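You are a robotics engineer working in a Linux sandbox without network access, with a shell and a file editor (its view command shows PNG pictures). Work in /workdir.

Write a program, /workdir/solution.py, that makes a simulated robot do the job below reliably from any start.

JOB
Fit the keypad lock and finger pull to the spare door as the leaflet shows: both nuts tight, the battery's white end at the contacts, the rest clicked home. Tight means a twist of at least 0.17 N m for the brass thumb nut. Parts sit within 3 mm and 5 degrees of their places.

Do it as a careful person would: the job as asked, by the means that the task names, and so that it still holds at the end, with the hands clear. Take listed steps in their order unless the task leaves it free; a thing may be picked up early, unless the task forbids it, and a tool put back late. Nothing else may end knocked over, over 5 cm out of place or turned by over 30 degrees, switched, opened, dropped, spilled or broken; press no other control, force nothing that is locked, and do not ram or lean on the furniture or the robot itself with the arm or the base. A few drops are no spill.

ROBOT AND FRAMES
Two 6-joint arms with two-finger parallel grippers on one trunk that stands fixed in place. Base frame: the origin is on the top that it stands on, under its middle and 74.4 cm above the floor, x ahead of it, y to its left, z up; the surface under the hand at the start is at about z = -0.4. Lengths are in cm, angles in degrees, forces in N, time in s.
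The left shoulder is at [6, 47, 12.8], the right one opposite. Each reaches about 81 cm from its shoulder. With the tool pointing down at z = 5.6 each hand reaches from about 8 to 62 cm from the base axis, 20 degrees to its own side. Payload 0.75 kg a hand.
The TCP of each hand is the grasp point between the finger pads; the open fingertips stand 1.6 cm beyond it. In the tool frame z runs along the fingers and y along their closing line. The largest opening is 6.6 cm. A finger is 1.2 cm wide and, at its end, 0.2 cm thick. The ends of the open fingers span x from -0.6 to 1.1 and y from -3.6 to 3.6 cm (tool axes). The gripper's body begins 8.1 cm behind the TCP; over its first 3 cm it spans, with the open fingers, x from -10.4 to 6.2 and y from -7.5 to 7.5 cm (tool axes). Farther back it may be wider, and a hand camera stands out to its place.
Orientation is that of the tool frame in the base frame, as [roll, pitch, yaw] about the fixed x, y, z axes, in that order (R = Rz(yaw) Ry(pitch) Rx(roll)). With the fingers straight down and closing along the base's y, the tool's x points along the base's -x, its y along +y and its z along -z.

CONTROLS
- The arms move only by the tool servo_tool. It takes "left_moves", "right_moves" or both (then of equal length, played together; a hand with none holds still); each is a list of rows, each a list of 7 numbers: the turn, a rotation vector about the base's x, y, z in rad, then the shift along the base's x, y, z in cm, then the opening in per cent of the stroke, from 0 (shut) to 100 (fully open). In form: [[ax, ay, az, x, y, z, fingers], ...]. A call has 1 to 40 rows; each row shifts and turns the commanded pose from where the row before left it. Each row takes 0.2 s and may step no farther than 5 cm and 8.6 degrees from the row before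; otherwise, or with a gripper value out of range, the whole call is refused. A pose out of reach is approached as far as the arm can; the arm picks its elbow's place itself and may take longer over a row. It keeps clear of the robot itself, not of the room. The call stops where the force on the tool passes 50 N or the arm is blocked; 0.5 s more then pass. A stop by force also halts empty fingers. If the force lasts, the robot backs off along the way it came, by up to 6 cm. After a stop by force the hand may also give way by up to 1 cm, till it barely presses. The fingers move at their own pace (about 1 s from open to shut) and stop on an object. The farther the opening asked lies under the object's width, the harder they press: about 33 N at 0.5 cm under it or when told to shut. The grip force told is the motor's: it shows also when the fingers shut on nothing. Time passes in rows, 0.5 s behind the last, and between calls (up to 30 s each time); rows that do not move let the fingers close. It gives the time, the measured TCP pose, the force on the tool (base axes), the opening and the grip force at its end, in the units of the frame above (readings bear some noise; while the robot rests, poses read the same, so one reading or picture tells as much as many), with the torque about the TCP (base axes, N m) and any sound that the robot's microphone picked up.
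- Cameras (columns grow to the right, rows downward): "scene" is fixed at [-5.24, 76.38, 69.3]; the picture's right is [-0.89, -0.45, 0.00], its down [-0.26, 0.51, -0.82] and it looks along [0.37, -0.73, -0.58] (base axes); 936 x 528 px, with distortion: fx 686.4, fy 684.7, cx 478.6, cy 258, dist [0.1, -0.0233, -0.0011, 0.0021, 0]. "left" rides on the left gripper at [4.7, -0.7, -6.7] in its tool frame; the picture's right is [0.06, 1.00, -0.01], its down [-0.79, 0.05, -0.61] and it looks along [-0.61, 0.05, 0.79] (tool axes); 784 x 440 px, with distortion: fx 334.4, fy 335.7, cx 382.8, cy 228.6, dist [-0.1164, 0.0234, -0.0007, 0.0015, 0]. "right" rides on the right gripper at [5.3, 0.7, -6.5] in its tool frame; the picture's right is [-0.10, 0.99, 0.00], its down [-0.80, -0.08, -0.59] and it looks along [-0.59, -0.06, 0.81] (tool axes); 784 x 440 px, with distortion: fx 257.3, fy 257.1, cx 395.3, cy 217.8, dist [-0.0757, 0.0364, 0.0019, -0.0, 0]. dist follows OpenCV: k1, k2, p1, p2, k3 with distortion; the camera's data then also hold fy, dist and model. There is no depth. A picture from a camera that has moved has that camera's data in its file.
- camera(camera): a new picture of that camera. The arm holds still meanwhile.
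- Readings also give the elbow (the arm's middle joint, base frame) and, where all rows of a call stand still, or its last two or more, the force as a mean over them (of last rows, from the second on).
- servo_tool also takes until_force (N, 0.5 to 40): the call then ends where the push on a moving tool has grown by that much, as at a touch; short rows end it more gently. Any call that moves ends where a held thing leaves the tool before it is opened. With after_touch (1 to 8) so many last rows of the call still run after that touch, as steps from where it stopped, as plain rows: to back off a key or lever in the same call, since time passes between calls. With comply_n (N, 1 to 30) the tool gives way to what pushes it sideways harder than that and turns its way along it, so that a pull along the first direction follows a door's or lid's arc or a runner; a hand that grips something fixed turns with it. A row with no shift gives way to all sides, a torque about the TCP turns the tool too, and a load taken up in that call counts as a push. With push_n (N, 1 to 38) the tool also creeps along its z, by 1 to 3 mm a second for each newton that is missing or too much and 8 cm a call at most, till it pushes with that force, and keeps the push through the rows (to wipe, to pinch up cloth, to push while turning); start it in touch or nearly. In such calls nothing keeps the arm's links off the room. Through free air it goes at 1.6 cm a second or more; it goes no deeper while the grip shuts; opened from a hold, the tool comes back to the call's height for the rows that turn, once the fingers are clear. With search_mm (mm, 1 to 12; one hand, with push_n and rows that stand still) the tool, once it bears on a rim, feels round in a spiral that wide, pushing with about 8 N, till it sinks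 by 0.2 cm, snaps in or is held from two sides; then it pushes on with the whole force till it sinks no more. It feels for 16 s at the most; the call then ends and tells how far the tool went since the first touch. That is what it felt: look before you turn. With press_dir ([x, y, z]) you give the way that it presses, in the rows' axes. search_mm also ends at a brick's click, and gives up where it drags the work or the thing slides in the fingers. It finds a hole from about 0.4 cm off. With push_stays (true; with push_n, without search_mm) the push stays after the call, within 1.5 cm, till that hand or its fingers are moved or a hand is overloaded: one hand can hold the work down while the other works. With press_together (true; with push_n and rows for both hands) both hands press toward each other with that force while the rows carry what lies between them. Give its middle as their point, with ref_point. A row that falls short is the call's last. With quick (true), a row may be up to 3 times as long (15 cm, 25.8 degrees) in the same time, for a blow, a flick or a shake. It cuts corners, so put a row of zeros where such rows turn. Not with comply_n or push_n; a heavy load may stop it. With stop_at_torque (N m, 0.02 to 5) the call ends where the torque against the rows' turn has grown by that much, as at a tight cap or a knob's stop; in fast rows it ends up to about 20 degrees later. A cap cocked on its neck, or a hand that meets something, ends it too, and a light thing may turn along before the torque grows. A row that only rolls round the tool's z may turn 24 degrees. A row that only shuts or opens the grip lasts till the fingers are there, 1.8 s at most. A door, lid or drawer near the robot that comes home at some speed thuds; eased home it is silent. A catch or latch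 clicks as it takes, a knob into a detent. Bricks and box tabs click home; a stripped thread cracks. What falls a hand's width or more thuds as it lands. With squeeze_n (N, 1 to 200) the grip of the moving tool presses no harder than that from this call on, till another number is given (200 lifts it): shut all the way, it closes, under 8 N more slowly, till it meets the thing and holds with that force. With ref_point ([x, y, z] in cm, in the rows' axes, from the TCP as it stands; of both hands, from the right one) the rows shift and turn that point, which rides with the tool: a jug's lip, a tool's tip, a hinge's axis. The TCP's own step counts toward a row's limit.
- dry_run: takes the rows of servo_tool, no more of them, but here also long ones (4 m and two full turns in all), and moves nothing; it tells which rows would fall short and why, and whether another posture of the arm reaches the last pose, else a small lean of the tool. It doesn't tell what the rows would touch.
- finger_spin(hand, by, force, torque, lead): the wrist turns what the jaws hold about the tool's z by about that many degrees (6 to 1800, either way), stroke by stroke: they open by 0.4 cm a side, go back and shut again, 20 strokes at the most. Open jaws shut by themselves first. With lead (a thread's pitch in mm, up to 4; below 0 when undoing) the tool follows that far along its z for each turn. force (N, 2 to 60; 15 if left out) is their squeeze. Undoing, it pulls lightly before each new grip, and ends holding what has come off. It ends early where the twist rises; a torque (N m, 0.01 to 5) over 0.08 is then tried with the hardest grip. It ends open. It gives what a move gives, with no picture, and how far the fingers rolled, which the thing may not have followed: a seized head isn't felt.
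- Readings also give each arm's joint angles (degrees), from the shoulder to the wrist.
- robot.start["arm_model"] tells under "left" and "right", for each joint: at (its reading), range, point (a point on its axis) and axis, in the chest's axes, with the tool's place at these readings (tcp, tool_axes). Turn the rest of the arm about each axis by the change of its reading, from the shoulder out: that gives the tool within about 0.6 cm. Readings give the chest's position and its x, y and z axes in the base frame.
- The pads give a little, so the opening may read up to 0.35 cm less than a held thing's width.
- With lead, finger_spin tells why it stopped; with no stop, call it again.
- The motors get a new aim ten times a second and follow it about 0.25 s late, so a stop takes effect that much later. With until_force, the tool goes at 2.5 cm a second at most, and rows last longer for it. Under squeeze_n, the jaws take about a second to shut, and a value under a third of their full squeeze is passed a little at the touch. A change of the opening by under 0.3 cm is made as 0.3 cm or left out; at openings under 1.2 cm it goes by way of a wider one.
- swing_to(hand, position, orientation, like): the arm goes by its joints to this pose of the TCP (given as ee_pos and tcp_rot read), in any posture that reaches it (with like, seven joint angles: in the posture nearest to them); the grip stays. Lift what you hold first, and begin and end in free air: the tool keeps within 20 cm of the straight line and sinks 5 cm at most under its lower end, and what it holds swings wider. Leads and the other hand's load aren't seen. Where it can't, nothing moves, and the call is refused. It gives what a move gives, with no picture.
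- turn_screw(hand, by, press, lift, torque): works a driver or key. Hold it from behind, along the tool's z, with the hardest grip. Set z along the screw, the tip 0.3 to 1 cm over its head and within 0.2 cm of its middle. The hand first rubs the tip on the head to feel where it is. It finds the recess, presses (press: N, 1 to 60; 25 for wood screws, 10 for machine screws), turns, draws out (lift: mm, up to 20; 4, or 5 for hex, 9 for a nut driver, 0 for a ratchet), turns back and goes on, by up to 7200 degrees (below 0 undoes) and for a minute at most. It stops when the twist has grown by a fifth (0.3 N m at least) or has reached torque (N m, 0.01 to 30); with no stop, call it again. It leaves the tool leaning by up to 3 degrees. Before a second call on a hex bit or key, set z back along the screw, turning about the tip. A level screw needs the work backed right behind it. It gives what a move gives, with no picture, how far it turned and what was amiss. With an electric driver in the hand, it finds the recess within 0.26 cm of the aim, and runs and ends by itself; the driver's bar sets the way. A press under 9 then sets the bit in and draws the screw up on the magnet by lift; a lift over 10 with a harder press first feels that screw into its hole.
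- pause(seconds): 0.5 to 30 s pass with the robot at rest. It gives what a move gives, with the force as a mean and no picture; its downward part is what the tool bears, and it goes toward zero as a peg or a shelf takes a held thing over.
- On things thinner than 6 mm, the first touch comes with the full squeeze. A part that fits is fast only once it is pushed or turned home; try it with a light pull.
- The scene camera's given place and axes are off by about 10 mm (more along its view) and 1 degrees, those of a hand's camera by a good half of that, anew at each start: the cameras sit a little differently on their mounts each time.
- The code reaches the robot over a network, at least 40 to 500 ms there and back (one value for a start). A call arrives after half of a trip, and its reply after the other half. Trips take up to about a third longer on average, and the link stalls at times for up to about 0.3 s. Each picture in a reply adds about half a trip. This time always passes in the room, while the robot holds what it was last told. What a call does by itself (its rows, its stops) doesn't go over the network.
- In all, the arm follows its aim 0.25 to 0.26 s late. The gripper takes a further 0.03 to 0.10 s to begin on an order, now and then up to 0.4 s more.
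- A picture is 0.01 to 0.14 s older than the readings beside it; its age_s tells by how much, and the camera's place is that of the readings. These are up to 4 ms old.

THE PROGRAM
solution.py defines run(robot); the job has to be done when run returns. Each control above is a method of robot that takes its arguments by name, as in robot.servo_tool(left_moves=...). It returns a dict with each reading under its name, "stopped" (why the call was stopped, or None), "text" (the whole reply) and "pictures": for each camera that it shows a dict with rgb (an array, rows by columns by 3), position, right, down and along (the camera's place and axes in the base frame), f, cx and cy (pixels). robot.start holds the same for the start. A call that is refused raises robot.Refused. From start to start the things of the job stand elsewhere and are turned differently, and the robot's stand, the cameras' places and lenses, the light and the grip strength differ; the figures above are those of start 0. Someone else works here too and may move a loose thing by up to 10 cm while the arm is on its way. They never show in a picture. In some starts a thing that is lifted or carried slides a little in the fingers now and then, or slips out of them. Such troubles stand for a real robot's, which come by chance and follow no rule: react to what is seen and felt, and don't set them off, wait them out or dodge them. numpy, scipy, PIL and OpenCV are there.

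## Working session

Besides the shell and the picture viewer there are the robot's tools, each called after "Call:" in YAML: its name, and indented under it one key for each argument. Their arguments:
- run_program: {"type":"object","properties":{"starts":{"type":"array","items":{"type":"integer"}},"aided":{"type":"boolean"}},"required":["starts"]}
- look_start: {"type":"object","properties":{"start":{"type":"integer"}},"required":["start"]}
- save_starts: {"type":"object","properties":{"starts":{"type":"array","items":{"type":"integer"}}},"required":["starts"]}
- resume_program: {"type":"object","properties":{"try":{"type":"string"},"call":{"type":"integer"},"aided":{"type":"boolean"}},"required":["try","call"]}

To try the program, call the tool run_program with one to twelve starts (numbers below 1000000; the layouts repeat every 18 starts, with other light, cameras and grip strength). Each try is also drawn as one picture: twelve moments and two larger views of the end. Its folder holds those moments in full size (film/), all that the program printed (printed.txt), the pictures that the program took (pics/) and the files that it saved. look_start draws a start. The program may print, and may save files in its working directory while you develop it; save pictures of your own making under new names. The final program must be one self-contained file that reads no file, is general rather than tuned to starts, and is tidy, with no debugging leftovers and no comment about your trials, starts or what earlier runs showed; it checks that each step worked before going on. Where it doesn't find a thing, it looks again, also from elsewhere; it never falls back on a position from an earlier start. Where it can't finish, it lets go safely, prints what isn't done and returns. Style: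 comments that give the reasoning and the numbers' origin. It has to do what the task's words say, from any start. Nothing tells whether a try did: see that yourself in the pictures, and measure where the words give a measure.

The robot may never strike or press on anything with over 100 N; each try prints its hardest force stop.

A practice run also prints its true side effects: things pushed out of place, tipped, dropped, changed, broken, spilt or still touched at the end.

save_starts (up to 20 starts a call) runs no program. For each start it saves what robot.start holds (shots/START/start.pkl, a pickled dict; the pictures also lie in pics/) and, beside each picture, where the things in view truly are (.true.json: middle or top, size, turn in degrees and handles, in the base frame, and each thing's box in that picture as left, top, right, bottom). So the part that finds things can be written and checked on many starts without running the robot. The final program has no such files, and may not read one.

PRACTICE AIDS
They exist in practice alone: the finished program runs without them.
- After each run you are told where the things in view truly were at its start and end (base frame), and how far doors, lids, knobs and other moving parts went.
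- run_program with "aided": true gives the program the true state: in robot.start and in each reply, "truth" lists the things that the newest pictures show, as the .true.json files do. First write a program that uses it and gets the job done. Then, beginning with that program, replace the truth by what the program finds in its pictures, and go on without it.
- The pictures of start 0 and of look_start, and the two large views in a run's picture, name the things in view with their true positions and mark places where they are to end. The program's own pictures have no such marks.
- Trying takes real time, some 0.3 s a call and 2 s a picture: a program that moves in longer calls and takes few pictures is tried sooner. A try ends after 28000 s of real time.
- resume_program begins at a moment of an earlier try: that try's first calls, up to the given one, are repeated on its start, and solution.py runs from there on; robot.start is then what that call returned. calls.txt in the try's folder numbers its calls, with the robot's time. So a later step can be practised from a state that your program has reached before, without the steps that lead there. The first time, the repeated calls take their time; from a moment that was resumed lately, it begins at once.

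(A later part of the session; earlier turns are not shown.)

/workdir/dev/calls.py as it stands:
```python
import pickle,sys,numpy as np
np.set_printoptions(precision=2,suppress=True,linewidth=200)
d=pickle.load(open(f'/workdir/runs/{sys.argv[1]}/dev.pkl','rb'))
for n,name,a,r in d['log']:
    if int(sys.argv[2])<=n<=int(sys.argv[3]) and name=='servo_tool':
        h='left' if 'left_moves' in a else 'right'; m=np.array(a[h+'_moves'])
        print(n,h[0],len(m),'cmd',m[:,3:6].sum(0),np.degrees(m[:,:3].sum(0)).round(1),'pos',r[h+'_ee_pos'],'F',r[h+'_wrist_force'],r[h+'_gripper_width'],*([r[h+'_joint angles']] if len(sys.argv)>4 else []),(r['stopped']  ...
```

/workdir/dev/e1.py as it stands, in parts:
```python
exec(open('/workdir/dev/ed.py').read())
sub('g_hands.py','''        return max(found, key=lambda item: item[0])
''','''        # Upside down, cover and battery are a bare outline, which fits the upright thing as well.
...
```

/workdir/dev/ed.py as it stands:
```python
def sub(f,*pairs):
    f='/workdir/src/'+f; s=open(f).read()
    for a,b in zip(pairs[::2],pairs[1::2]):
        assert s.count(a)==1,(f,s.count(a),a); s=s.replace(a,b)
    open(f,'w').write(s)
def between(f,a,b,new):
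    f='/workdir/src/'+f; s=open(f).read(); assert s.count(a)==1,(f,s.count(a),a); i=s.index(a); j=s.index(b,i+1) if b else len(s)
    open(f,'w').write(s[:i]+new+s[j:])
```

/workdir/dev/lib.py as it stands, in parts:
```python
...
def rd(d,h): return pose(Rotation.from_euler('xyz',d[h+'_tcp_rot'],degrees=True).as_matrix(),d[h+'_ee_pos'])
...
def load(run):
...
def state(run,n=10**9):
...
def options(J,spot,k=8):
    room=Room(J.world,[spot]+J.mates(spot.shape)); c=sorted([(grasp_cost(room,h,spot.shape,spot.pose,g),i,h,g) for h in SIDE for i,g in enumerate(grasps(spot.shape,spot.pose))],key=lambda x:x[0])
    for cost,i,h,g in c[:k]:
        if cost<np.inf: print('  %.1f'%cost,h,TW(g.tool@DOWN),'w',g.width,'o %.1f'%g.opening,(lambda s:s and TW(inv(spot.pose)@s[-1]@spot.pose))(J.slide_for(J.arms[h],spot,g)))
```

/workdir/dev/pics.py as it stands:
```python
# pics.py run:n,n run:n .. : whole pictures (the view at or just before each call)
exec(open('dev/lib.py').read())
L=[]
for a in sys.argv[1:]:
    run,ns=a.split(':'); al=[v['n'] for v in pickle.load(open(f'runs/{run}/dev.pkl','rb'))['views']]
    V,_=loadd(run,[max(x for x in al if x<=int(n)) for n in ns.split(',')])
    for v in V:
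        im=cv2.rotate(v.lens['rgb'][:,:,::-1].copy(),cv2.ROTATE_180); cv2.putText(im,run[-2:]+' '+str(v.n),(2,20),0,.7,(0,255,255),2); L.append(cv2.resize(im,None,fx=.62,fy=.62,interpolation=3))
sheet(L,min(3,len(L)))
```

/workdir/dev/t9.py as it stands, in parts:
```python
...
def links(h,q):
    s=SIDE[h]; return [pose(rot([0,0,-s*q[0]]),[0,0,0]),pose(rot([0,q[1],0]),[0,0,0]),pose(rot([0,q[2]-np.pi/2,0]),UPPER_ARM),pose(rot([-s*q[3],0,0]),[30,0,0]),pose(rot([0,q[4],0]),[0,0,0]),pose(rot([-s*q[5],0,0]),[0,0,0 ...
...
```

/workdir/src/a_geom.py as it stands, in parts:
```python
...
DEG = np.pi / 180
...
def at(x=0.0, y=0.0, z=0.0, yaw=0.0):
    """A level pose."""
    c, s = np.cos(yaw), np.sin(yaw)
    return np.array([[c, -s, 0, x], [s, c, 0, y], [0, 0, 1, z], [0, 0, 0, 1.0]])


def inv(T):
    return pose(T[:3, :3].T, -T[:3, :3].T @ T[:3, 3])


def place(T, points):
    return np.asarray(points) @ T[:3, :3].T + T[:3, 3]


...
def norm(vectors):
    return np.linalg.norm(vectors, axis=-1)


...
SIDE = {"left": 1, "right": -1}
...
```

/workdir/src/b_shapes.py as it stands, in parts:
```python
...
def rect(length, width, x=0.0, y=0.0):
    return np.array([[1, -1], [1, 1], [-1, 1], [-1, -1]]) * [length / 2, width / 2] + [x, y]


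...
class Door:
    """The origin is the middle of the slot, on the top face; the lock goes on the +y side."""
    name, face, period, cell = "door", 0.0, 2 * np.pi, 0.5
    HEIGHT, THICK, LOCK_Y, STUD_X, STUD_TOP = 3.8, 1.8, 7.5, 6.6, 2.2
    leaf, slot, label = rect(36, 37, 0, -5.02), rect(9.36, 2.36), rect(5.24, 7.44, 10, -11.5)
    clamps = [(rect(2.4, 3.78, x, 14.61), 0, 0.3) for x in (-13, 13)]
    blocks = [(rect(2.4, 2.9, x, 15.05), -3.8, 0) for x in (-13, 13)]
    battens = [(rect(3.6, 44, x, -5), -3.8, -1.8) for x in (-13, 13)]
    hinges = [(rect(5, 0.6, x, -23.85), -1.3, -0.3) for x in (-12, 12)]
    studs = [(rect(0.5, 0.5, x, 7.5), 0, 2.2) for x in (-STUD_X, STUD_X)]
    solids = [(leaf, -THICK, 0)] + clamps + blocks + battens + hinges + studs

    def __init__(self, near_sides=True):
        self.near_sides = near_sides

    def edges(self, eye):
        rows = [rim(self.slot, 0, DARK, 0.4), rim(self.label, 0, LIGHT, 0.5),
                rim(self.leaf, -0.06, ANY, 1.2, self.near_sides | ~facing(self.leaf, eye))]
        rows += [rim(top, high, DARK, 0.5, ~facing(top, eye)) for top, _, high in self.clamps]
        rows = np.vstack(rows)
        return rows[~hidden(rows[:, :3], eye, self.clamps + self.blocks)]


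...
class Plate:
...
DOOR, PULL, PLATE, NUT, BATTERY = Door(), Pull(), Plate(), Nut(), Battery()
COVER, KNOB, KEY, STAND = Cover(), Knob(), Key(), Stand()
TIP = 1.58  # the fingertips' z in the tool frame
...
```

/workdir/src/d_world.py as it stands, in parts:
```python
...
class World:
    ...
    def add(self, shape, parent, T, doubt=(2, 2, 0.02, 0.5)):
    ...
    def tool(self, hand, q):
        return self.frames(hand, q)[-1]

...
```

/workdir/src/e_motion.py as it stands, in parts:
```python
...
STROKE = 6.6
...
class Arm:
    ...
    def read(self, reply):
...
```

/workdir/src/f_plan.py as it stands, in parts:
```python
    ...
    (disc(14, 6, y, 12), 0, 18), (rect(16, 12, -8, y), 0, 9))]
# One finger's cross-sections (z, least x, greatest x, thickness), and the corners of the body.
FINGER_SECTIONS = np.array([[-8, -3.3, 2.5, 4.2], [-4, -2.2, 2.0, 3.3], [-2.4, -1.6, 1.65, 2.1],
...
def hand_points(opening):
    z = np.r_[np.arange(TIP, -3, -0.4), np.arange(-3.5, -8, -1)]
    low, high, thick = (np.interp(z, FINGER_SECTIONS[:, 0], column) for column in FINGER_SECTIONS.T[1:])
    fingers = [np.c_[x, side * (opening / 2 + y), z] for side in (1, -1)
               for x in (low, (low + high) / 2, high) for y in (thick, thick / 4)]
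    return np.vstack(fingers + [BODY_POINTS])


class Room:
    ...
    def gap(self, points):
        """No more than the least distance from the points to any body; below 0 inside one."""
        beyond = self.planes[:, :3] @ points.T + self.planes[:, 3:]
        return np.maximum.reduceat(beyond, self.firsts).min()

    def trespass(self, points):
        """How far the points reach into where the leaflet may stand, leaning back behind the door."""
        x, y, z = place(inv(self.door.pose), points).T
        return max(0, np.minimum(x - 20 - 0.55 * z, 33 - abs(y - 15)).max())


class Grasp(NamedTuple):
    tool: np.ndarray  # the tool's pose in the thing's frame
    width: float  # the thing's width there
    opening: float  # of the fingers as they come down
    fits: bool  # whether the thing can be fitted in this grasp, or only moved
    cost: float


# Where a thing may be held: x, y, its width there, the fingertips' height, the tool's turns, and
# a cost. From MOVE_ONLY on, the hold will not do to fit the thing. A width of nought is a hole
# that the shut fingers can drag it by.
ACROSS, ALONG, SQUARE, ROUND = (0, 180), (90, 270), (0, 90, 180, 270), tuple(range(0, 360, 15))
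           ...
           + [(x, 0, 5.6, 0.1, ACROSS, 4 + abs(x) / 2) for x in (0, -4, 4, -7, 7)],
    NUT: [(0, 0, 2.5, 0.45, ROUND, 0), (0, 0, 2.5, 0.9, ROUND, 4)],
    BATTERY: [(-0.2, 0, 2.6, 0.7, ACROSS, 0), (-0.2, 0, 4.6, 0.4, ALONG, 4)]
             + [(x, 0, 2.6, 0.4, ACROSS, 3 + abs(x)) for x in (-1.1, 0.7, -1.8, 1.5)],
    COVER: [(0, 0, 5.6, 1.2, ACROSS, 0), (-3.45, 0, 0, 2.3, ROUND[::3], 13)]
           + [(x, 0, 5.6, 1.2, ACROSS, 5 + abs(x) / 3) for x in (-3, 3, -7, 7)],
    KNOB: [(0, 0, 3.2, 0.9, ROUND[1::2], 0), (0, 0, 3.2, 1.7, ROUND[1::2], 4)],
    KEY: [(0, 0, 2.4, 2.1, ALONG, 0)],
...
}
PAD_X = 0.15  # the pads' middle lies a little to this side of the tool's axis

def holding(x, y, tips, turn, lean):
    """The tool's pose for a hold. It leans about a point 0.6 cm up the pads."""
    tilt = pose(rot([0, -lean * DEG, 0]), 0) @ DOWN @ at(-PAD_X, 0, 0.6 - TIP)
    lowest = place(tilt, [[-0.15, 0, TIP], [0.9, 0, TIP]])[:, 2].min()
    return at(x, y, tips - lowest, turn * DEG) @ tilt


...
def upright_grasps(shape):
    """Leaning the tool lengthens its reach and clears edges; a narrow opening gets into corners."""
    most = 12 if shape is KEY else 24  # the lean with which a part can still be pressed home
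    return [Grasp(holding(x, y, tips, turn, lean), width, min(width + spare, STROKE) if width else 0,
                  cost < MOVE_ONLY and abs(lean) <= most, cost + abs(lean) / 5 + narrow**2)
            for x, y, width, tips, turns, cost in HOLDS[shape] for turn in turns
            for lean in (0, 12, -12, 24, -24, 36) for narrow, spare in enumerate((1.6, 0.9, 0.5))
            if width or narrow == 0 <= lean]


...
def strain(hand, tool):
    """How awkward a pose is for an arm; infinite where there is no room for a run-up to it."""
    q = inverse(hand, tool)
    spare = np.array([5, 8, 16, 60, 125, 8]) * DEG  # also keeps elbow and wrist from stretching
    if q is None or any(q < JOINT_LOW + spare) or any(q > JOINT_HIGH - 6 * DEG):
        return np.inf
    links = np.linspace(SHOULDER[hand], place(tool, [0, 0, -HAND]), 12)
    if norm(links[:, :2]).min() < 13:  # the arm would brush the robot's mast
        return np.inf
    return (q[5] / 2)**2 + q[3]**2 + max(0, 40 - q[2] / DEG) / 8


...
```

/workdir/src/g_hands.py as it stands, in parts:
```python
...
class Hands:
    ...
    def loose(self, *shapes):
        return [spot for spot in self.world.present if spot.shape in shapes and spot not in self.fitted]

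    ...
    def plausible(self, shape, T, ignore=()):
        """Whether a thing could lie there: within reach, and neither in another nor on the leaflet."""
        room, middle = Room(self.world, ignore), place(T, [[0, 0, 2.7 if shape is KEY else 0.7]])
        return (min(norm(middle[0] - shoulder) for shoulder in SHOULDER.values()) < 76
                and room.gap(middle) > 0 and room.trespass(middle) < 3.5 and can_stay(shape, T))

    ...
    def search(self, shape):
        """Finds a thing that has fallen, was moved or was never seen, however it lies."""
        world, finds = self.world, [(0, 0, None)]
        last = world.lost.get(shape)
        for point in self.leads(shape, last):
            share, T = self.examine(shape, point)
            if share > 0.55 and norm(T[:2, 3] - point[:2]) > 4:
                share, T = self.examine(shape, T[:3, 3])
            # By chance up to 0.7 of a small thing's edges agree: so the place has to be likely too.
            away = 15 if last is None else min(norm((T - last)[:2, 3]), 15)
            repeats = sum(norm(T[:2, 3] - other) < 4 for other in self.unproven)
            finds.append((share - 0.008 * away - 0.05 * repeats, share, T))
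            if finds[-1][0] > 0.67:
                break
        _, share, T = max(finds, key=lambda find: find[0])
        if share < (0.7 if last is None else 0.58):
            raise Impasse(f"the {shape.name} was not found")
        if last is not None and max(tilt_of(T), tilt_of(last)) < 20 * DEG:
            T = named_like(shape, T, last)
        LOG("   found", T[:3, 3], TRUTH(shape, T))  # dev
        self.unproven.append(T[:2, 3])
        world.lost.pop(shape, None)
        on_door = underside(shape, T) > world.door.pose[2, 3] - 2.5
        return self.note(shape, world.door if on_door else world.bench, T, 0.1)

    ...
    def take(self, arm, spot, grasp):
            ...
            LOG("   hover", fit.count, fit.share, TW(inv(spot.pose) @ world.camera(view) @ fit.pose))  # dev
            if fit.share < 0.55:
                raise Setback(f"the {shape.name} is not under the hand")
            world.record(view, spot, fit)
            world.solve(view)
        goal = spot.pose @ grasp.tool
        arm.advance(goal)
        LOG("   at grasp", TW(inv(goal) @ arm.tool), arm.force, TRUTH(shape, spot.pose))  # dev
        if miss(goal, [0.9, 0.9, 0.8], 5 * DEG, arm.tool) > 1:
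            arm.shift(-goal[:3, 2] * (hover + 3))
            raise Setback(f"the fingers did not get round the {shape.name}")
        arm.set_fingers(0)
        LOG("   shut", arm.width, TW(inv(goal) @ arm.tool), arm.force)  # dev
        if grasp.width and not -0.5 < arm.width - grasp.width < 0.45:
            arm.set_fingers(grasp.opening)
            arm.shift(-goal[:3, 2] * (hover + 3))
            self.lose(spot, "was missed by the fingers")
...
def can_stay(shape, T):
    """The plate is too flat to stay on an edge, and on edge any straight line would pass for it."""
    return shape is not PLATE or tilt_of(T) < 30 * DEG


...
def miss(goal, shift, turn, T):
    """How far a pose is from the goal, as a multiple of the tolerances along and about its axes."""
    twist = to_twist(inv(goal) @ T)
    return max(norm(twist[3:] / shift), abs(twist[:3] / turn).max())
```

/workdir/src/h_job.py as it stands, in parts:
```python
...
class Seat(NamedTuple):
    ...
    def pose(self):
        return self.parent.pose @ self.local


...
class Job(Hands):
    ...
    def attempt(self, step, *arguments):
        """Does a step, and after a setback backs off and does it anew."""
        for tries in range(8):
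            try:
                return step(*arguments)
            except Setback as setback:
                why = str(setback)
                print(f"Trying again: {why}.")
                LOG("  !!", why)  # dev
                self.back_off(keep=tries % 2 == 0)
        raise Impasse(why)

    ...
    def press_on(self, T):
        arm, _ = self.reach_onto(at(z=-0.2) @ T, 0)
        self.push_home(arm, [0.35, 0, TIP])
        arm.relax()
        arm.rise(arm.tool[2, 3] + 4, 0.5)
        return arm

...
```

View /workdir/dev/m.jpg

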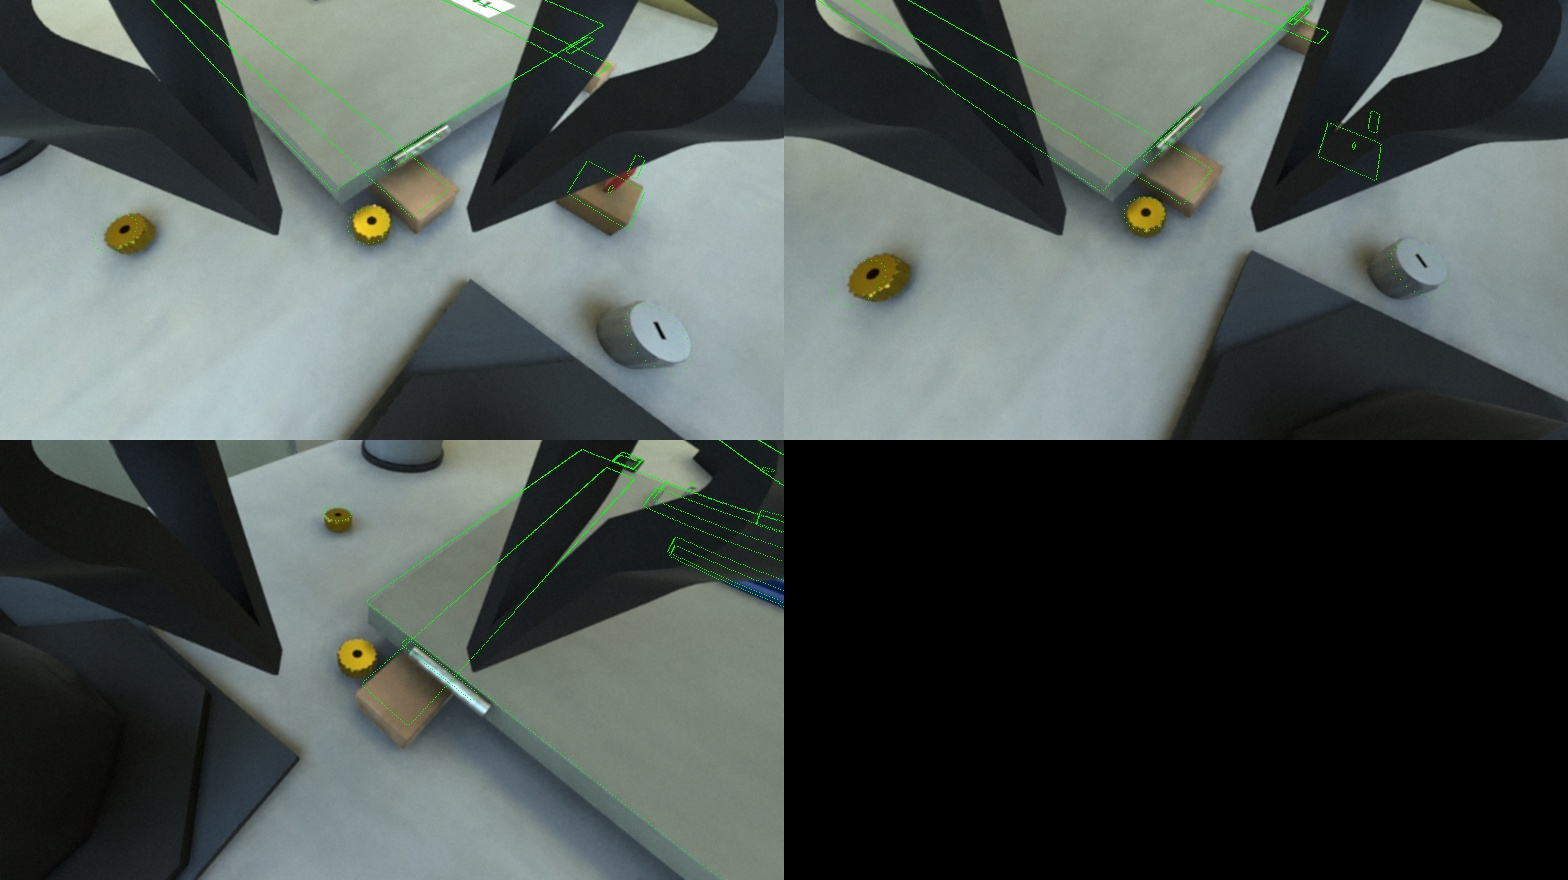

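```bash
cd /workdir && cat > /tmp/e.py <<'EOF'
exec(open('/workdir/dev/ed.py').read())
sub('b_shapes.py','rect(3.6, 44, x, -5)','rect(3.6, 45, x, -5)')
sub('f_plan.py','''A width of nought is a hole
# that the shut fingers can drag it by.''','''At a width of nought the shut
# fingertips bear on its top, or in a hole, and drag it.''',
'''(0, 0, 2.5, 0.9, ROUND, 4)],''','''(0, 0, 2.5, 0.9, ROUND, 4), (0, 0, 0, 0.95, ROUND[::3], 13)],''',
'''(-0.2, 0, 4.6, 0.4, ALONG, 4)]
             + [(x, 0, 2.6, 0.4, ACROSS, 3 + abs(x)) for x in (-1.1, 0.7, -1.8, 1.5)],''','''(-0.2, 0, 4.6, 0.4, ALONG, 4)]
             + [(x, 0, 2.6, 0.4, ACROSS, 3 + abs(x)) for x in (-1.1, 0.7, -1.8, 1.5)]
             + [(x, 0, 0, 1.3, ROUND[::3], 18 + abs(x)) for x in (-0.2, -1.6, 1.3)],''',
'''(-3.45, 0, 0, 2.3, ROUND[::3], 13)]''','''(Plate.SPINDLE_X, 0, 0, 2.3, ROUND[::3], 13)]''',
'''(0, 0, 3.2, 1.7, ROUND[1::2], 4)],''','''(0, 0, 3.2, 1.7, ROUND[1::2], 4),
           (0, 0, 0, 2.05, ROUND[::3], 25)],''',
'''PAD_X = 0.15  # the pads' middle lies a little to this side of the tool's axis''',
'''PAD_X, TIP_X = 0.15, 0.35  # the middles of the pads and of their tips lie a little off the tool's axis''',
'''    return [Grasp(holding(x, y, tips, turn, lean), width, min(width + spare, STROKE) if width else 0,
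''','''    return [Grasp(holding(x, y, tips, turn, lean) @ at(0 if width else PAD_X - TIP_X), width,
                  min(width + spare, STROKE) if width else 0,
''')
sub('h_job.py','[0.35, 0, TIP]','[TIP_X, 0, TIP]','for tries in range(8):','for tries in range(12):')
sub('g_hands.py','''        if miss(goal, [0.9, 0.9, 0.8], 5 * DEG, arm.tool) > 1:''','''        if miss(goal, [0.9, 0.9, 0.8 if grasp.width else 1.5], 5 * DEG, arm.tool) > 1:''')
EOF
python /tmp/e.py && cat > /tmp/t.py <<'EOF'
exec(open('dev/lib.py').read())
J=state('032_start78',240); sp=min(J.loose(NUT),key=lambda s:norm(s.pose[:2,3]-[16,-29.5]))
for xy in ([16.62,-29.59],[16.2,-29.7]):
    sp.value[:2]=xy; print(place(inv(J.world.door.pose),sp.pose[:3,3])); options(J,sp,3)
EOF
python /tmp/t.py; cat > dev/force_drag.py <<'EOF'
# practice only: the first pick of each small part is a drag
_dragged=set(); _grasps=grasps; _draw=Job.draw_out
def grasps(shape,T):
    g=_grasps(shape,T)
    return [x for x in g if not x.width] or g if shape in (NUT,KNOB,BATTERY) and shape not in _dragged else g
def _d(self,arm,spot,grasp,slide):
    _dragged.add(spot.shape); return _draw(self,arm,spot,grasp,slide)
Job.draw_out=_d
_way=way_out
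def way_out(room,hand,shape,T,grasp):
    s=_way(room,hand,shape,T,grasp)
    if s and not grasp.width and len(s)<6 and shape not in _dragged: s=s+[s[-1]@m for m in s]
    return s
EOF
python dev/build.py dev/force_drag.py
```

```text
[-16.24 -25.37  -3.84]
  16.3 right [-0.   -0.35  2.53] r[ -0.  -0. -90.] w 0 o 0.0 [-1.77 -1.77  0.  ] r[0. 0. 0.]
  16.3 right [0.35 0.   2.53] r[0. 0. 0.] w 0 o 0.0 [-1.77 -1.77  0.  ] r[0. 0. 0.]
  16.8 right [-0.35  0.    2.53] r[  0.   0. 180.] w 0 o 0.0 [-1.77 -1.77  0.  ] r[0. 0. 0.]
[-16.64 -25.54  -3.84]
  15.1 right [-0.   -0.35  2.53] r[ -0.  -0. -90.] w 0 o 0.0 [-1.77 -1.77  0.  ] r[0. 0. 0.]
  15.6 right [0.35 0.   2.53] r[0. 0. 0.] w 0 o 0.0 [-1.77 -1.77  0.  ] r[0. 0. 0.]
  15.6 right [0.   0.35 2.53] r[ 0.  0. 90.] w 0 o 0.0 [-1.77 -1.77  0.  ] r[0. 0. 0.]
```

Call:
run_program:
  starts: [78,84,87,96]
  aided: true

```text
start 78: the program ran to its end; ended at 2976 s after 1497 calls; force stops 0; side effects: none; picture: runs/033_start78/film.png
truly, at the start (base frame, cm): lock plate middle [35.5, 7.6, 1.5], turned 130.0 degrees; blue finger pull middle [35.5, -50.4, 0.3], turned -7.0 degrees; brass thumb nut middle [4.6, -18.4, 0.0], turned 93.0 degrees; brass thumb nut middle [15.5, -29.5, 0.0], turned 38.0 degrees; green block battery middle [55.1, 12.1, 0.2], turned 16.0 degrees; keypad cover middle [40.5, 27.6, 0.9], turned 26.0 degrees; silver lock knob middle [20.0, -45.3, 0.6], turned -48.0 degrees; red master key middle [28.8, -40.3, 2.0], turned 90.0 degrees; key stand middle [28.8, -40.3, 0.2], turned -90.0 degrees; keypad lock leaflet middle [67.8, -2.3, 12.8], turned -100.0 degrees
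truly, at the end (base frame, cm): lock plate middle [37.0, 0.6, 5.3], turned -98.0 degrees; blue finger pull middle [35.9, -6.7, 2.6], turned -98.0 degrees; brass thumb nut middle [4.6, -18.4, 0.0], turned 93.0 degrees; brass thumb nut middle [15.5, -29.5, 0.0], turned 38.0 degrees; green block battery middle [55.1, 12.1, 0.2], turned 16.0 degrees; keypad cover middle [40.5, 27.6, 0.9], turned 26.0 degrees; silver lock knob middle [20.0, -45.3, 0.6], turned -48.0 degrees; red master key middle [28.8, -40.3, 2.0], turned 90.0 degrees; key stand middle [28.8, -40.3, 0.2], turned -90.0 degrees
Trying again: the finger pull has slipped.
Trying again: the finger pull is not under the hand.
Trying again: the thumb nut cannot be got from where it lies.
Trying again: the thumb nut cannot be got from where it lies.
Trying again: the thumb nut cannot be got from where it lies.
Trying again: the thumb nut cannot be got from where it lies.
Trying again: the thumb nut cannot be got from where it lies.
Trying again: the thumb nut cannot be got from where it lies.
Trying again: the thumb nut cannot be got from where it lies.
Trying again: the thumb nut cannot be got from where it lies.
Trying again: the thumb nut cannot be got from where it lies.
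Trying again: the thumb nut cannot be got from where it lies.
Trying again: the thumb nut cannot be got from where it lies.
Trying again: the thumb nut cannot be got from where it lies.
Stopping: the thumb nut cannot be got from where it lies.
Not done: near nut, far nut, battery, keypad cover, knob, key, key stand back in its place.

start 84: the program ran to its end; ended at 2295 s after 1188 calls; force stops 0; side effects: none; picture: runs/033_start84/film.png
truly, at the start (base frame, cm): lock plate middle [33.6, 28.5, 1.4], turned 11.0 degrees; blue finger pull middle [51.1, -24.3, 0.2], turned 56.0 degrees; brass thumb nut middle [9.7, -13.9, -0.1], turned 50.0 degrees; brass thumb nut middle [35.7, -26.8, -0.1], turned 147.0 degrees; green block battery middle [33.9, -16.7, 0.1], turned -23.0 degrees; keypad cover middle [40.5, 51.6, 0.7], turned -62.0 degrees; silver lock knob middle [45.8, 32.6, 0.4], turned 163.0 degrees; red master key middle [23.4, -32.1, 1.8], turned 132.0 degrees; key stand middle [23.4, -32.1, 0.1], turned -48.0 degrees; keypad lock leaflet middle [65.5, 16.6, 13.4], turned -87.0 degrees
truly, at the end (base frame, cm): lock plate middle [36.1, 17.7, 5.2], turned -86.0 degrees; blue finger pull middle [36.7, 10.2, 2.5], turned -85.0 degrees; brass thumb nut middle [9.7, -13.9, -0.1], turned 50.0 degrees; brass thumb nut middle [35.7, -26.8, -0.1], turned 147.0 degrees; green block battery middle [33.9, -16.7, 0.1], turned -23.0 degrees; keypad cover middle [40.5, 51.6, 0.7], turned -62.0 degrees; silver lock knob middle [45.8, 32.6, 0.4], turned 163.0 degrees; red master key middle [23.4, -32.1, 1.8], turned 132.0 degrees; key stand middle [23.4, -32.1, 0.1], turned -48.0 degrees
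Trying again: the thumb nut cannot be got from where it lies.
Trying again: the thumb nut cannot be got from where it lies.
Trying again: the thumb nut cannot be got from where it lies.
Trying again: the thumb nut cannot be got from where it lies.
Trying again: the thumb nut cannot be got from where it lies.
Trying again: the thumb nut cannot be got from where it lies.
Trying again: the thumb nut cannot be got from where it lies.
Trying again: the thumb nut cannot be got from where it lies.
Trying again: the thumb nut cannot be got from where it lies.
Trying again: the thumb nut cannot be got from where it lies.
Trying again: the thumb nut cannot be got from where it lies.
Trying again: the right hand has no free way to [ 28. -38.  30.].
While backing off, the right hand is held down.
Stopping: the right hand has no free way to [ 28. -38.  30.].
While backing off, the right hand is held down.
The hands could not be parked: the right hand has no free way to [ 28. -38.  30.].
Not done: near nut, far nut, battery, keypad cover, knob, key, key stand back in its place.

start 87: the program ran to its end; ended at 2343 s after 2535 calls; force stops 1, the hardest at 61 N; side effects: none; picture: runs/033_start87/film.png
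truly, at the start (base frame, cm): lock plate middle [45.9, 44.1, 1.5], turned 177.0 degrees; blue finger pull middle [35.6, -27.7, 0.3], turned 76.0 degrees; brass thumb nut middle [13.7, -16.3, 0.0], turned 178.0 degrees; brass thumb nut middle [48.4, 27.4, 0.0], turned 25.0 degrees; green block battery middle [33.7, -36.6, 0.2], turned -154.0 degrees; keypad cover middle [36.8, 17.3, 0.9], turned -90.0 degrees; silver lock knob middle [38.5, -40.3, 0.6], turned 146.0 degrees; red master key middle [44.2, -44.2, 2.0], turned 120.0 degrees; key stand middle [44.2, -44.2, 0.2], turned -60.0 degrees; keypad lock leaflet middle [67.3, 9.9, 12.7], turned -89.0 degrees
truly, at the end (base frame, cm): lock plate middle [38.0, 7.7, 5.3], turned -91.0 degrees; blue finger pull middle [37.9, 0.2, 2.6], turned 89.0 degrees; brass thumb nut middle [13.7, -16.3, 0.0], turned 178.0 degrees; brass thumb nut middle [48.4, 27.4, 0.0], turned 25.0 degrees; green block battery middle [33.7, -36.6, 0.2], turned -154.0 degrees; keypad cover middle [36.8, 17.3, 0.9], turned -90.0 degrees; silver lock knob middle [38.5, -40.3, 0.6], turned 146.0 degrees; red master key middle [44.2, -44.2, 2.0], turned 120.0 degrees; key stand middle [44.2, -44.2, 0.2], turned -60.0 degrees
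Trying again: the thumb nut cannot be got from where it lies.
Trying again: the thumb nut cannot be got from where it lies.
Trying again: the thumb nut cannot be got from where it lies.
Trying again: the thumb nut cannot be got from where it lies.
Trying again: the thumb nut cannot be got from where it lies.
Trying again: the thumb nut cannot be got from where it lies.
Trying again: the thumb nut cannot be got from where it lies.
Trying again: the thumb nut cannot be got from where it lies.
Trying again: the thumb nut cannot be got from where it lies.
Trying again: the thumb nut cannot be got from where it lies.
While backing off, the left hand is held down.
Trying again: the left hand has no free way to [28. 38. 30.].
While backing off, the left hand is held down.
Trying again: the left hand has no free way to [28. 38. 27.].
While backing off, the left hand is held down.
Stopping: the left hand has no free way to [28. 38. 27.].
While backing off, the left hand is held down.
The hands could not be parked: the left hand has no free way to [28. 38. 30.].
Not done: near nut, far nut, battery, keypad cover, knob, key, key stand back in its place.

start 96: the program ran to its end; ended at 1725 s after 941 calls; force stops 0; side effects: none; picture: runs/033_start96/film.png
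truly, at the start (base frame, cm): lock plate middle [35.5, 7.6, 1.5], turned 130.0 degrees; blue finger pull middle [35.5, -50.4, 0.3], turned -7.0 degrees; brass thumb nut middle [4.6, -18.4, 0.0], turned 93.0 degrees; brass thumb nut middle [15.5, -29.5, 0.0], turned 38.0 degrees; green block battery middle [55.1, 12.1, 0.2], turned 16.0 degrees; keypad cover middle [40.5, 27.6, 0.9], turned 26.0 degrees; silver lock knob middle [20.0, -45.3, 0.6], turned -48.0 degrees; red master key middle [28.8, -40.3, 2.0], turned 90.0 degrees; key stand middle [28.8, -40.3, 0.2], turned -90.0 degrees; keypad lock leaflet middle [67.8, -2.3, 12.8], turned -100.0 degrees
truly, at the end (base frame, cm): lock plate middle [37.0, 0.6, 5.3], turned -98.0 degrees; blue finger pull middle [35.9, -6.8, 2.6], turned 82.0 degrees; brass thumb nut middle [4.6, -18.4, 0.0], turned 93.0 degrees; brass thumb nut middle [15.5, -29.5, 0.0], turned 38.0 degrees; green block battery middle [55.1, 12.1, 0.2], turned 16.0 degrees; keypad cover middle [40.5, 27.6, 0.9], turned 26.0 degrees; silver lock knob middle [20.0, -45.3, 0.6], turned -48.0 degrees; red master key middle [28.8, -40.3, 2.0], turned 90.0 degrees
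Trying again: the thumb nut cannot be got from where it lies.
Trying again: the thumb nut cannot be got from where it lies.
Trying again: the thumb nut cannot be got from where it lies.
Trying again: the thumb nut cannot be got from where it lies.
Trying again: the thumb nut cannot be got from where it lies.
Trying again: the thumb nut cannot be got from where it lies.
Trying again: the thumb nut cannot be got from where it lies.
Trying again: the right hand has no free way to [ 28. -38.  30.].
Trying again: the right hand has no free way to [ 28. -38.  30.].
Trying again: the thumb nut cannot be got from where it lies.
Trying again: the thumb nut cannot be got from where it lies.
Trying again: the right hand has no free way to [ 28. -38.  30.].
Stopping: the right hand has no free way to [ 28. -38.  30.].
The hands could not be parked: the right hand has no free way to [ 28. -38.  30.].
Not done: near nut, far nut, battery, keypad cover, knob, key, key stand back in its place.
```

```bash
cd /workdir; for s in 84 87 96; do echo == $s; n=$(grep -n "no free way\|held down\|force on" runs/033_start$s/log.txt | head -1 | cut -d: -f1); grep "found" runs/033_start$s/log.txt | cut -c1-75 | sed 's/  */ /g' | head -12; sed -n "$((n-7)),$((n+2))p" runs/033_start$s/log.txt | sed 's/  */ /g' | cut -c1-200; done
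```

```text
== 84
[279 484s] found [ 9.89 -13.88 -0.78] truth-est [-0.19 -0.02 -0.02] ya
[294 525s] found [ 9.89 -13.9 -0.79] truth-est [-0.19 0. -0.01] ya
[309 566s] found [ 9.89 -13.9 -0.79] truth-est [-0.19 -0. -0.01] ya
[324 607s] found [ 9.91 -13.9 -0.79] truth-est [-0.21 0. -0.01] ya
[339 648s] found [ 9.91 -13.9 -0.79] truth-est [-0.21 -0. -0.01] ya
[354 689s] found [ 9.91 -13.88 -0.78] truth-est [-0.21 -0.02 -0.02] ya
[455 908s] found [ 9.88 -13.85 -0.77] truth-est [-0.18 -0.05 -0.03] ya
[638 1305s] found [ 9.85 -13.83 -0.79] truth-est [-0.15 -0.07 -0.01] y
[867 1791s] found [ 9.91 -13.87 -0.82] truth-est [-0.21 -0.03 0.02] y
[1107 2244s] found [ 9.87 -13.85 -0.83] truth-est [-0.17 -0.05 0.03] 
[1170 2280s] > dry_run {} right hand would fall short: row 1, 2, 3, 4, 5, 6 (row 1: the arm would meet the robot's body; short by 5.0 cm and 12.0 degrees; another posture of the arm reaches the last p
[1171 2280s] > dry_run {} right hand would fall short: row 1, 2, 3, 4, 5, 6, 7 (row 1: the arm would meet the robot's body; short by 5.8 cm and 8.0 degrees; another posture of the arm reaches the last
[1172 2280s] > dry_run {} right hand would fall short: row 1, 2, 3, 4, 5, 6 (row 1: the arm would meet the robot's body; short by 11.1 cm and 21.0 degrees; another posture of the arm reaches the last 
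[1173 2280s] > dry_run {} right hand would fall short: row 1, 2, 3, 4, 5, 6 (row 1: the arm would meet the robot's body; short by 8.4 cm and 18.0 degrees; another posture of the arm reaches the last p
[1174 2280s] > dry_run {} right hand would fall short: row 1, 2, 3, 4 (row 1: the arm would meet the robot's body; short by 11.6 cm and 16.0 degrees; another posture of the arm reaches the last pose)
[1174 2280s] tight travel -1.40 12.74
[1174 2280s] tight travel -1.40 12.74
[1174 2280s] !! the right hand has no free way to [ 28. -38. 30.]
[1177 2286s] > servo_tool {} right hand out of reach, approached as far as the arm can: row 1 (row 1: the arm would meet the robot's body; short by 0.4 cm and 0.0 degrees)
[1178 2286s] > servo_tool {} right hand out of reach, approached as far as the arm can: row 1 (row 1: the arm would meet the robot's body; short by 0.5 cm and 0.0 degrees)
== 87
[216 422s] found [48.36 27.7 -0.64] truth-est [ 0.04 -0.3 -0.06] yaw 0
[233 473s] found [48.36 27.67 -0.63] truth-est [ 0.04 -0.27 -0.07] yaw 0
[250 524s] found [48.38 27.68 -0.64] truth-est [ 0.02 -0.28 -0.06] yaw 0
[267 574s] found [48.4 27.68 -0.64] truth-est [-0. -0.28 -0.06] yaw 0
[284 625s] found [48.4 27.68 -0.64] truth-est [ 0. -0.28 -0.06] yaw 0
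[301 676s] found [48.41 27.68 -0.64] truth-est [-0.01 -0.28 -0.06] yaw 0
[318 726s] found [48.41 27.69 -0.64] truth-est [-0.01 -0.29 -0.06] yaw 0
[524 1220s] found [48.41 27.68 -0.64] truth-est [-0.01 -0.28 -0.06] yaw 
[733 1686s] found [48.46 27.71 -0.71] truth-est [-0.06 -0.31 0.01] yaw 
[415 963s] search thumb nut [48.45 27.57 -0.67] [(98, 0), (97, 0), (95, 180), (59, 125), (36, 90), (36, 42)]
[428 991s] search thumb nut [ 11.62 -11.59 3.14] [(25, 57), (0, 169), (0, 106), (0, 90), (0, 31), (0, 22)]
[433 1009s] weak finger pull 118 0.77
[441 1021s] search thumb nut [43.26 27.27 5.36] [(94, 0), (93, 0), (92, 173), (92, 0), (44, 96), (36, 101)]
[453 1046s] search thumb nut [48.54 27.61 -0.69] [(97, 0), (96, 0), (95, 0), (94, 0), (93, 180), (37, 42)]
[496 1143s] search thumb nut [ 13.42 -17.15 3.11] []
[508 1173s] search thumb nut [ 47.93 -26.11 0.56] [(52, 98), (48, 98), (38, 76), (29, 47), (28, 49), (23, 44)]
[524 1220s] > servo_tool {} stopped in row 4 (right hand): the force on the tool passed its limit at 61 N (the readings are from after the stop); the commanded pose is now the measured one
[524 1220s] search thumb nut [ 18.25 -52.84 0.56] [(33, 45), (30, 44), (30, 42), (28, 42), (27, 43), (0, 180)]
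[524 1220s] found [48.41 27.68 -0.64] truth-est [-0.01 -0.28 -0.06] yaw 0.0 tilt 0
== 96
[241 410s] found [ 5.09 -18.51 -0.59] truth-est [-0.49 0.11 -0.11] ya
[256 451s] found [ 5.08 -18.49 -0.59] truth-est [-0.48 0.09 -0.11] ya
[271 492s] found [ 5.08 -18.52 -0.59] truth-est [-0.48 0.12 -0.11] ya
[286 532s] found [ 5.08 -18.52 -0.58] truth-est [-0.48 0.12 -0.12] ya
[301 572s] found [ 5.07 -18.55 -0.58] truth-est [-0.47 0.15 -0.12] ya
[316 614s] found [ 5.05 -18.51 -0.58] truth-est [-0.45 0.11 -0.12] ya
[662 1222s] found [ 5.03 -18.52 -0.56] truth-est [-0.43 0.12 -0.14] y
[858 1601s] found [ 4.98 -18.46 -0.58] truth-est [-0.38 0.06 -0.12] y
[379 719s] weak finger pull 10 0.31
[380 719s] > dry_run {} right hand would fall short: row 2, 3, 4 (row 2: the arm would meet the robot's body; short by 1.0 cm and 4.0 degrees; another posture of the arm reaches the last pose)
[385 722s] > dry_run {} right hand would fall short: row 1, 2, 3 (row 1: the arm would meet the robot's body; short by 2.8 cm and 8.0 degrees; no clear posture reaches the last pose from here; it does
[386 722s] > dry_run {} right hand would fall short: row 1, 2, 3 (row 1: the arm would meet the robot's body; short by 5.8 cm and 16.0 degrees; no clear posture reaches the last pose from here; it doe
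[387 722s] > dry_run {} right hand would fall short: row 1, 2, 3 (row 1: the arm would meet the robot's body; short by 7.3 cm and 17.0 degrees; no clear posture reaches the last pose from here; it doe
[391 726s] search thumb nut [-9.35 -1.26 -0.56] [(36, 71), (32, 33), (31, 36), (30, 52), (29, 76), (29, 56)]
[391 726s] tight travel -1.68 7.84
[391 726s] !! the right hand has no free way to [ 28. -38. 30.]
[395 738s] == thumb nut
[403 748s] weak door 10 0.53
```

```bash
cd /workdir && python dev/calls.py 033_start87 509 526 j | cut -c1-230; echo; python dev/calls.py 033_start84 1112 1176 j | tail -4| cut -c1-230; echo; grep -n "search\|held down" runs/033_start87/log.txt | grep -B2 -m1 "held down" | cut -c1-100; grep "search" runs/033_start{84,87,96}/log.txt | sed 's/.*nut \[/[/; s/  */ /g; s/), (.*//' | awk -F'[(,]' '$2<70' | sort -u | awk 'NR%3==0' | tr '\n' ' ' | head -c 1500
```

```text
510 r 40 cmd [-21.09 -14.51  -1.87] [ -27.6  -25.6 -185.6] pos [27.68, -45.07, 9.63] F [4.9, 1.6, 0.1] 6.59 [17.9, -10.4, 0.0, 130.6, -14.5, 75.8, 111.8] 
511 r 10 cmd [-4.04 -2.22 -0.34] [ -7.3  -8.9 -30.1] pos [23.55, -47.31, 9.32] F [3.2, 1.5, 1.1] 6.59 [16.6, -17.5, 0.0, 138.5, -15.8, 76.5, 143.3] 
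515 r 9 cmd [0.  0.  7.8] [0. 0. 0.] pos [23.29, -47.54, 16.7] F [0.1, 1.6, -3.0] 6.59 [16.2, -23.9, 0.0, 128.6, -15.5, 93.0, 138.8] 
516 r 7 cmd [-1.7  -3.58 -0.12] [ 13.6 -15.4 -19.7] pos [21.87, -51.08, 17.1] F [2.9, 0.3, 1.7] 6.59 [-9.4, -38.1, 0.0, 134.0, -4.2, 83.3, 132.6] 
517 r 5 cmd [-0.28 -0.04 -6.59] [0.4 0.7 0.4] pos [21.71, -51.02, 10.71] F [0.4, 0.5, 2.0] 6.59 [-9.7, -34.9, 0.0, 144.7, -4.1, 69.5, 132.8] 
521 r 9 cmd [0.  0.  8.2] [0. 0. 0.] pos [21.31, -51.06, 18.24] F [-0.7, 1.6, -3.7] 6.59 [-10.0, -38.5, 0.0, 132.0, -3.9, 86.9, 131.5] 
522 r 40 cmd [-5.24 -7.59  0.25] [ 17.   -3.9 207.7] pos [16.28, -58.43, 18.74] F [-0.4, 2.2, -4.3] 6.59 [-50.4, -34.6, 0.0, 129.1, 1.8, 92.4, -117.4] 
523 r 7 cmd [-0.42 -0.31 -0.  ] [ 0.8 -1.8 11.7] pos [15.9, -58.79, 18.71] F [-1.6, 2.6, -0.9] 6.59 [-52.7, -34.6, 0.0, 129.1, 2.1, 92.4, -131.4] 
524 r 7 cmd [-0.25 -0.17 -9.23] [ 0.3 -1.7  0.1] pos [16.39, -59.41, 17.9] F [-1.3, 3.2, 1.5] 6.59 [-53.0, -36.5, 0.0, 131.5, 2.4, 86.9, -132.2] stopped in row 4 (right hand): the force on the to
525 l 2 cmd [0. 0. 0.] [0. 0. 0.] pos [28.16, 36.8, 30.21] F [1.5, -0.3, 2.1] 6.59 [22.4, -19.9, 0.0, 96.1, 3.0, 104.2, 27.8] 
526 r 2 cmd [0. 0. 0.] [0. 0. 0.] pos [16.38, -59.4, 17.9] F [-2.2, 2.7, 1.1] 6.59 [-53.0, -36.5, 0.0, 131.5, 2.4, 86.9, -132.2] 

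1150 r 9 cmd [ 7.77 -9.49  6.31] [ -3.9   8.5 -40.9] pos [-11.54, -7.16, 12.61] F [-3.8, 5.3, -0.6] 6.6 [122.2, 12.0, 0.0, 96.7, -20.7, 65.0, 75.7] 
1155 r 15 cmd [ 19.89 -19.79   6.38] [-9.6  3.1 28. ] pos [-11.54, -7.16, 12.61] F [-4.3, 6.9, -0.5] 6.6 [122.2, 12.0, 0.0, 96.7, -20.7, 65.0, 75.7] 
1175 l 2 cmd [ 0.03 -0.03  0.02] [-0.1 -0.1 -0. ] pos [26.74, 38.46, 29.45] F [-2.0, 1.2, -3.7] 6.6 [20.7, -21.4, 0.0, 99.0, 1.9, 106.7, 22.6] 
1176 r 2 cmd [0. 0. 0.] [0. 0. 0.] pos [-11.54, -7.16, 12.61] F [-4.3, 5.9, 0.8] 6.6 [122.2, 12.0, 0.0, 96.7, -20.7, 65.0, 75.7] 

113:[716 1667s]    search thumb nut [-9.89  6.36  0.42] [(58, 57), (48, 32), (42, 33), (41, 34), (39
121:[733 1686s]    search thumb nut [-7.86  0.93  0.52] [(58, 39), (57, 39), (54, 38), (53, 38), (41
128:[739 1717s]   !!! backing off the left hand is held down
[ -7.25 -13.98 -0.82] [(49, 60 [ -7.37 -14. -0.78] [(48, 56 [ 11.62 -11.59 3.14] [(25, 57 [ 16.57 -29.03 3.24] [(38, 161 [ 34.18 -27.08 3.03] [] [ 47.93 -26.11 0.56] [(52, 98 [-11.45 -15.21 -0.55] [(45, 37 [-7.82 0.19 0.67] [] [-9.35 -1.26 -0.55] [(42, 75 [-9.89 6.36 0.42] [(58, 57 [36.72 31.73 5.39] [(36, 24 [58.16 18.54 -0.63] [(44, 73 
```

```bash
cd /workdir && python dev/pics.py 033_start87:514,520,40,66,63 033_start84:1160
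```

```text
(no output)
```

View /workdir/dev/m.jpg

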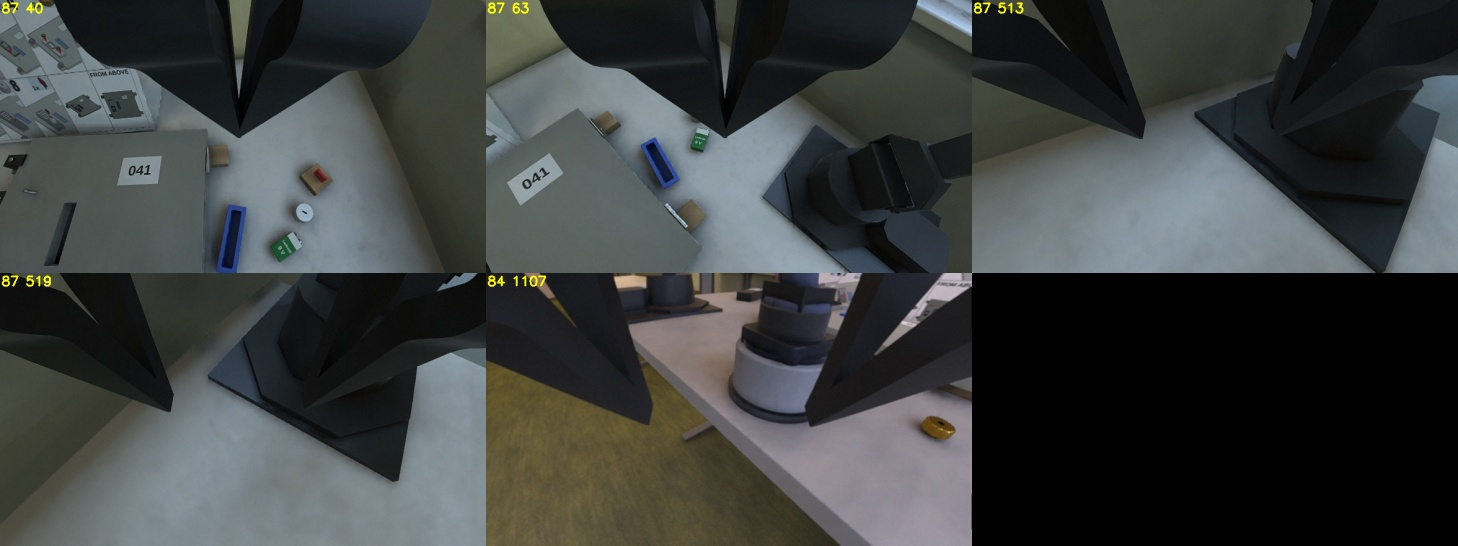

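```bash
cd /workdir && cat > /tmp/t.py <<'EOF'
exec(open('dev/lib.py').read())
X=[];Y=[];Z=[]
for r in sorted(glob.glob('runs/02[789]*/dev.pkl')+glob.glob('runs/03[02]*/dev.pkl')):
    log=pickle.load(open(r,'rb'))['log']; x=(99,);y=(99,);z=(-99,)
    for n,name,a,d in log:
        if name=='servo_tool':
            for h in SIDE:
                if h+'_moves' in a:
                    T=rd(d,h); P=place(T,hand_points(6.6)); s=r.split('/')[1][1:3]+':'+r.split('/')[1][-2:]
                    x=min(x,(round(T[0,3],1),round(T[1,3]),round(P[:,0].min()),s,n)); y=min(y,(round(P[:,1].min(),1),round(T[0,3]),round(T[2,3]),s,n)); z=max(z,(round(P[:,0].max(),1),round(T[1,3]),round(T[2,3]),s,n))
    X.append(x);Y.append(y);Z.append(z)
f=lambda L:print(' | '.join(' '.join(map(str,x)) for x in L))
f(sorted(X)[:10]);f(sorted(Y)[:8]);f(sorted(Z)[::-1][:6])
EOF
python /tmp/t.py
```

```text
-15.8 -24 -24 29:34 990 | -14.0 -14 -26 29:41 3973 | -8.8 -13 -19 29:44 223 | -5.1 60 -15 28:20 518 | -0.8 15 -8 30:54 705 | 1.2 24 -5 30:56 83 | 1.3 -17 -7 30:62 412 | 1.3 24 -5 29:39 918 | 1.4 -24 -5 27:19 1296 | 1.4 -24 -5 29:37 953
-61.5 36 4 32:78 70 | -61.4 35 2 29:24 75 | -61.4 35 4 30:60 70 | -61.4 35 9 27:24 80 | -61.3 35 2 28:24 75 | -61.3 61 19 29:27 711 | -60.9 20 18 29:34 890 | -60.1 21 13 28:20 576
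73.9 37 8 29:43 1549 | 72.5 -42 18 29:27 715 | 71.0 -28 8 28:18 89 | 69.8 -20 9 29:18 91 | 69.4 -32 17 28:20 595 | 69.0 28 13 30:56 108
```

```bash
cd /workdir && cat > /tmp/e.py <<'EOF'
exec(open('/workdir/dev/ed.py').read())
between('f_plan.py','    def trespass(self','class Grasp','''    def trespass(self, points):
        """How far the points reach toward the walls, or where the leaflet may lean behind the door."""
        x, y, z = place(inv(self.door.pose), points).T
        leaflet = np.minimum(x - 20 - 0.55 * z, 33 - abs(y - 15)).max()
        return max(0, leaflet, points[:, 0].max() - FAR_END, RIGHT_END - points[:, 1].min())


''')
sub('f_plan.py','''# One finger's cross-sections''','''# The workplace: walls stand a little beyond its far and right ends, and a hand that goes behind
# the mast gets caught there.
NEAR_END, FAR_END, RIGHT_END = -3, 72, -61
# One finger's cross-sections''',
'''    if norm(links[:, :2]).min() < 13:  # the arm would brush the robot's mast''',
'''    if norm(links[:, :2]).min() < 13 or tool[0, 3] < NEAR_END:  # the arm would brush the mast''')
sub('g_hands.py','''                and room.gap(middle) > 0 and room.trespass(middle) < 3.5 and can_stay(shape, T))''',
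'''                and middle[0, 0] > NEAR_END and room.trespass(middle) < 3.5
                and room.gap(middle) > 0 and can_stay(shape, T))''',
'''            repeats = sum(norm(T[:2, 3] - other) < 4 for other in self.unproven)''',
'''            repeats = sum(norm(T[:2, 3] - other) < 4 for other in self.unproven) * (share < 0.87)''')
EOF
python /tmp/e.py; cat > /tmp/t.py <<'EOF'
exec(open('dev/lib.py').read())
d=[d for n,_,_,d in pickle.load(open('runs/033_start87/dev.pkl','rb'))['log'] if n==523][0]; print(place(rd(d,'right'),hand_points(6.6)).min(0))
EOF
python /tmp/t.py; cat > dev/force_drag.py <<'EOF'
# practice only: the first pick of each small part is a drag
import sys as _sys
_dragged=set(); _gc=grasp_cost; _draw=Job.draw_out
def grasp_cost(room,hand,shape,T,grasp):
    return _gc(room,hand,shape,T,grasp)+60*bool(grasp.width and shape in (NUT,KNOB,BATTERY) and shape not in _dragged and _sys._getframe(1).f_code.co_name=='choose')
def _d(self,arm,spot,grasp,slide):
    _dragged.add(spot.shape); return _draw(self,arm,spot,grasp,slide)
Job.draw_out=_d
_way=way_out
def way_out(room,hand,shape,T,grasp):
    s=_way(room,hand,shape,T,grasp)
    if s and not grasp.width and len(s)<5 and shape in (NUT,KNOB,BATTERY) and shape not in _dragged: s=s+[s[-1]@m for m in s]
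    return s
EOF
python dev/build.py dev/force_drag.py
```

```text
[  8.21 -67.38  16.81]
```

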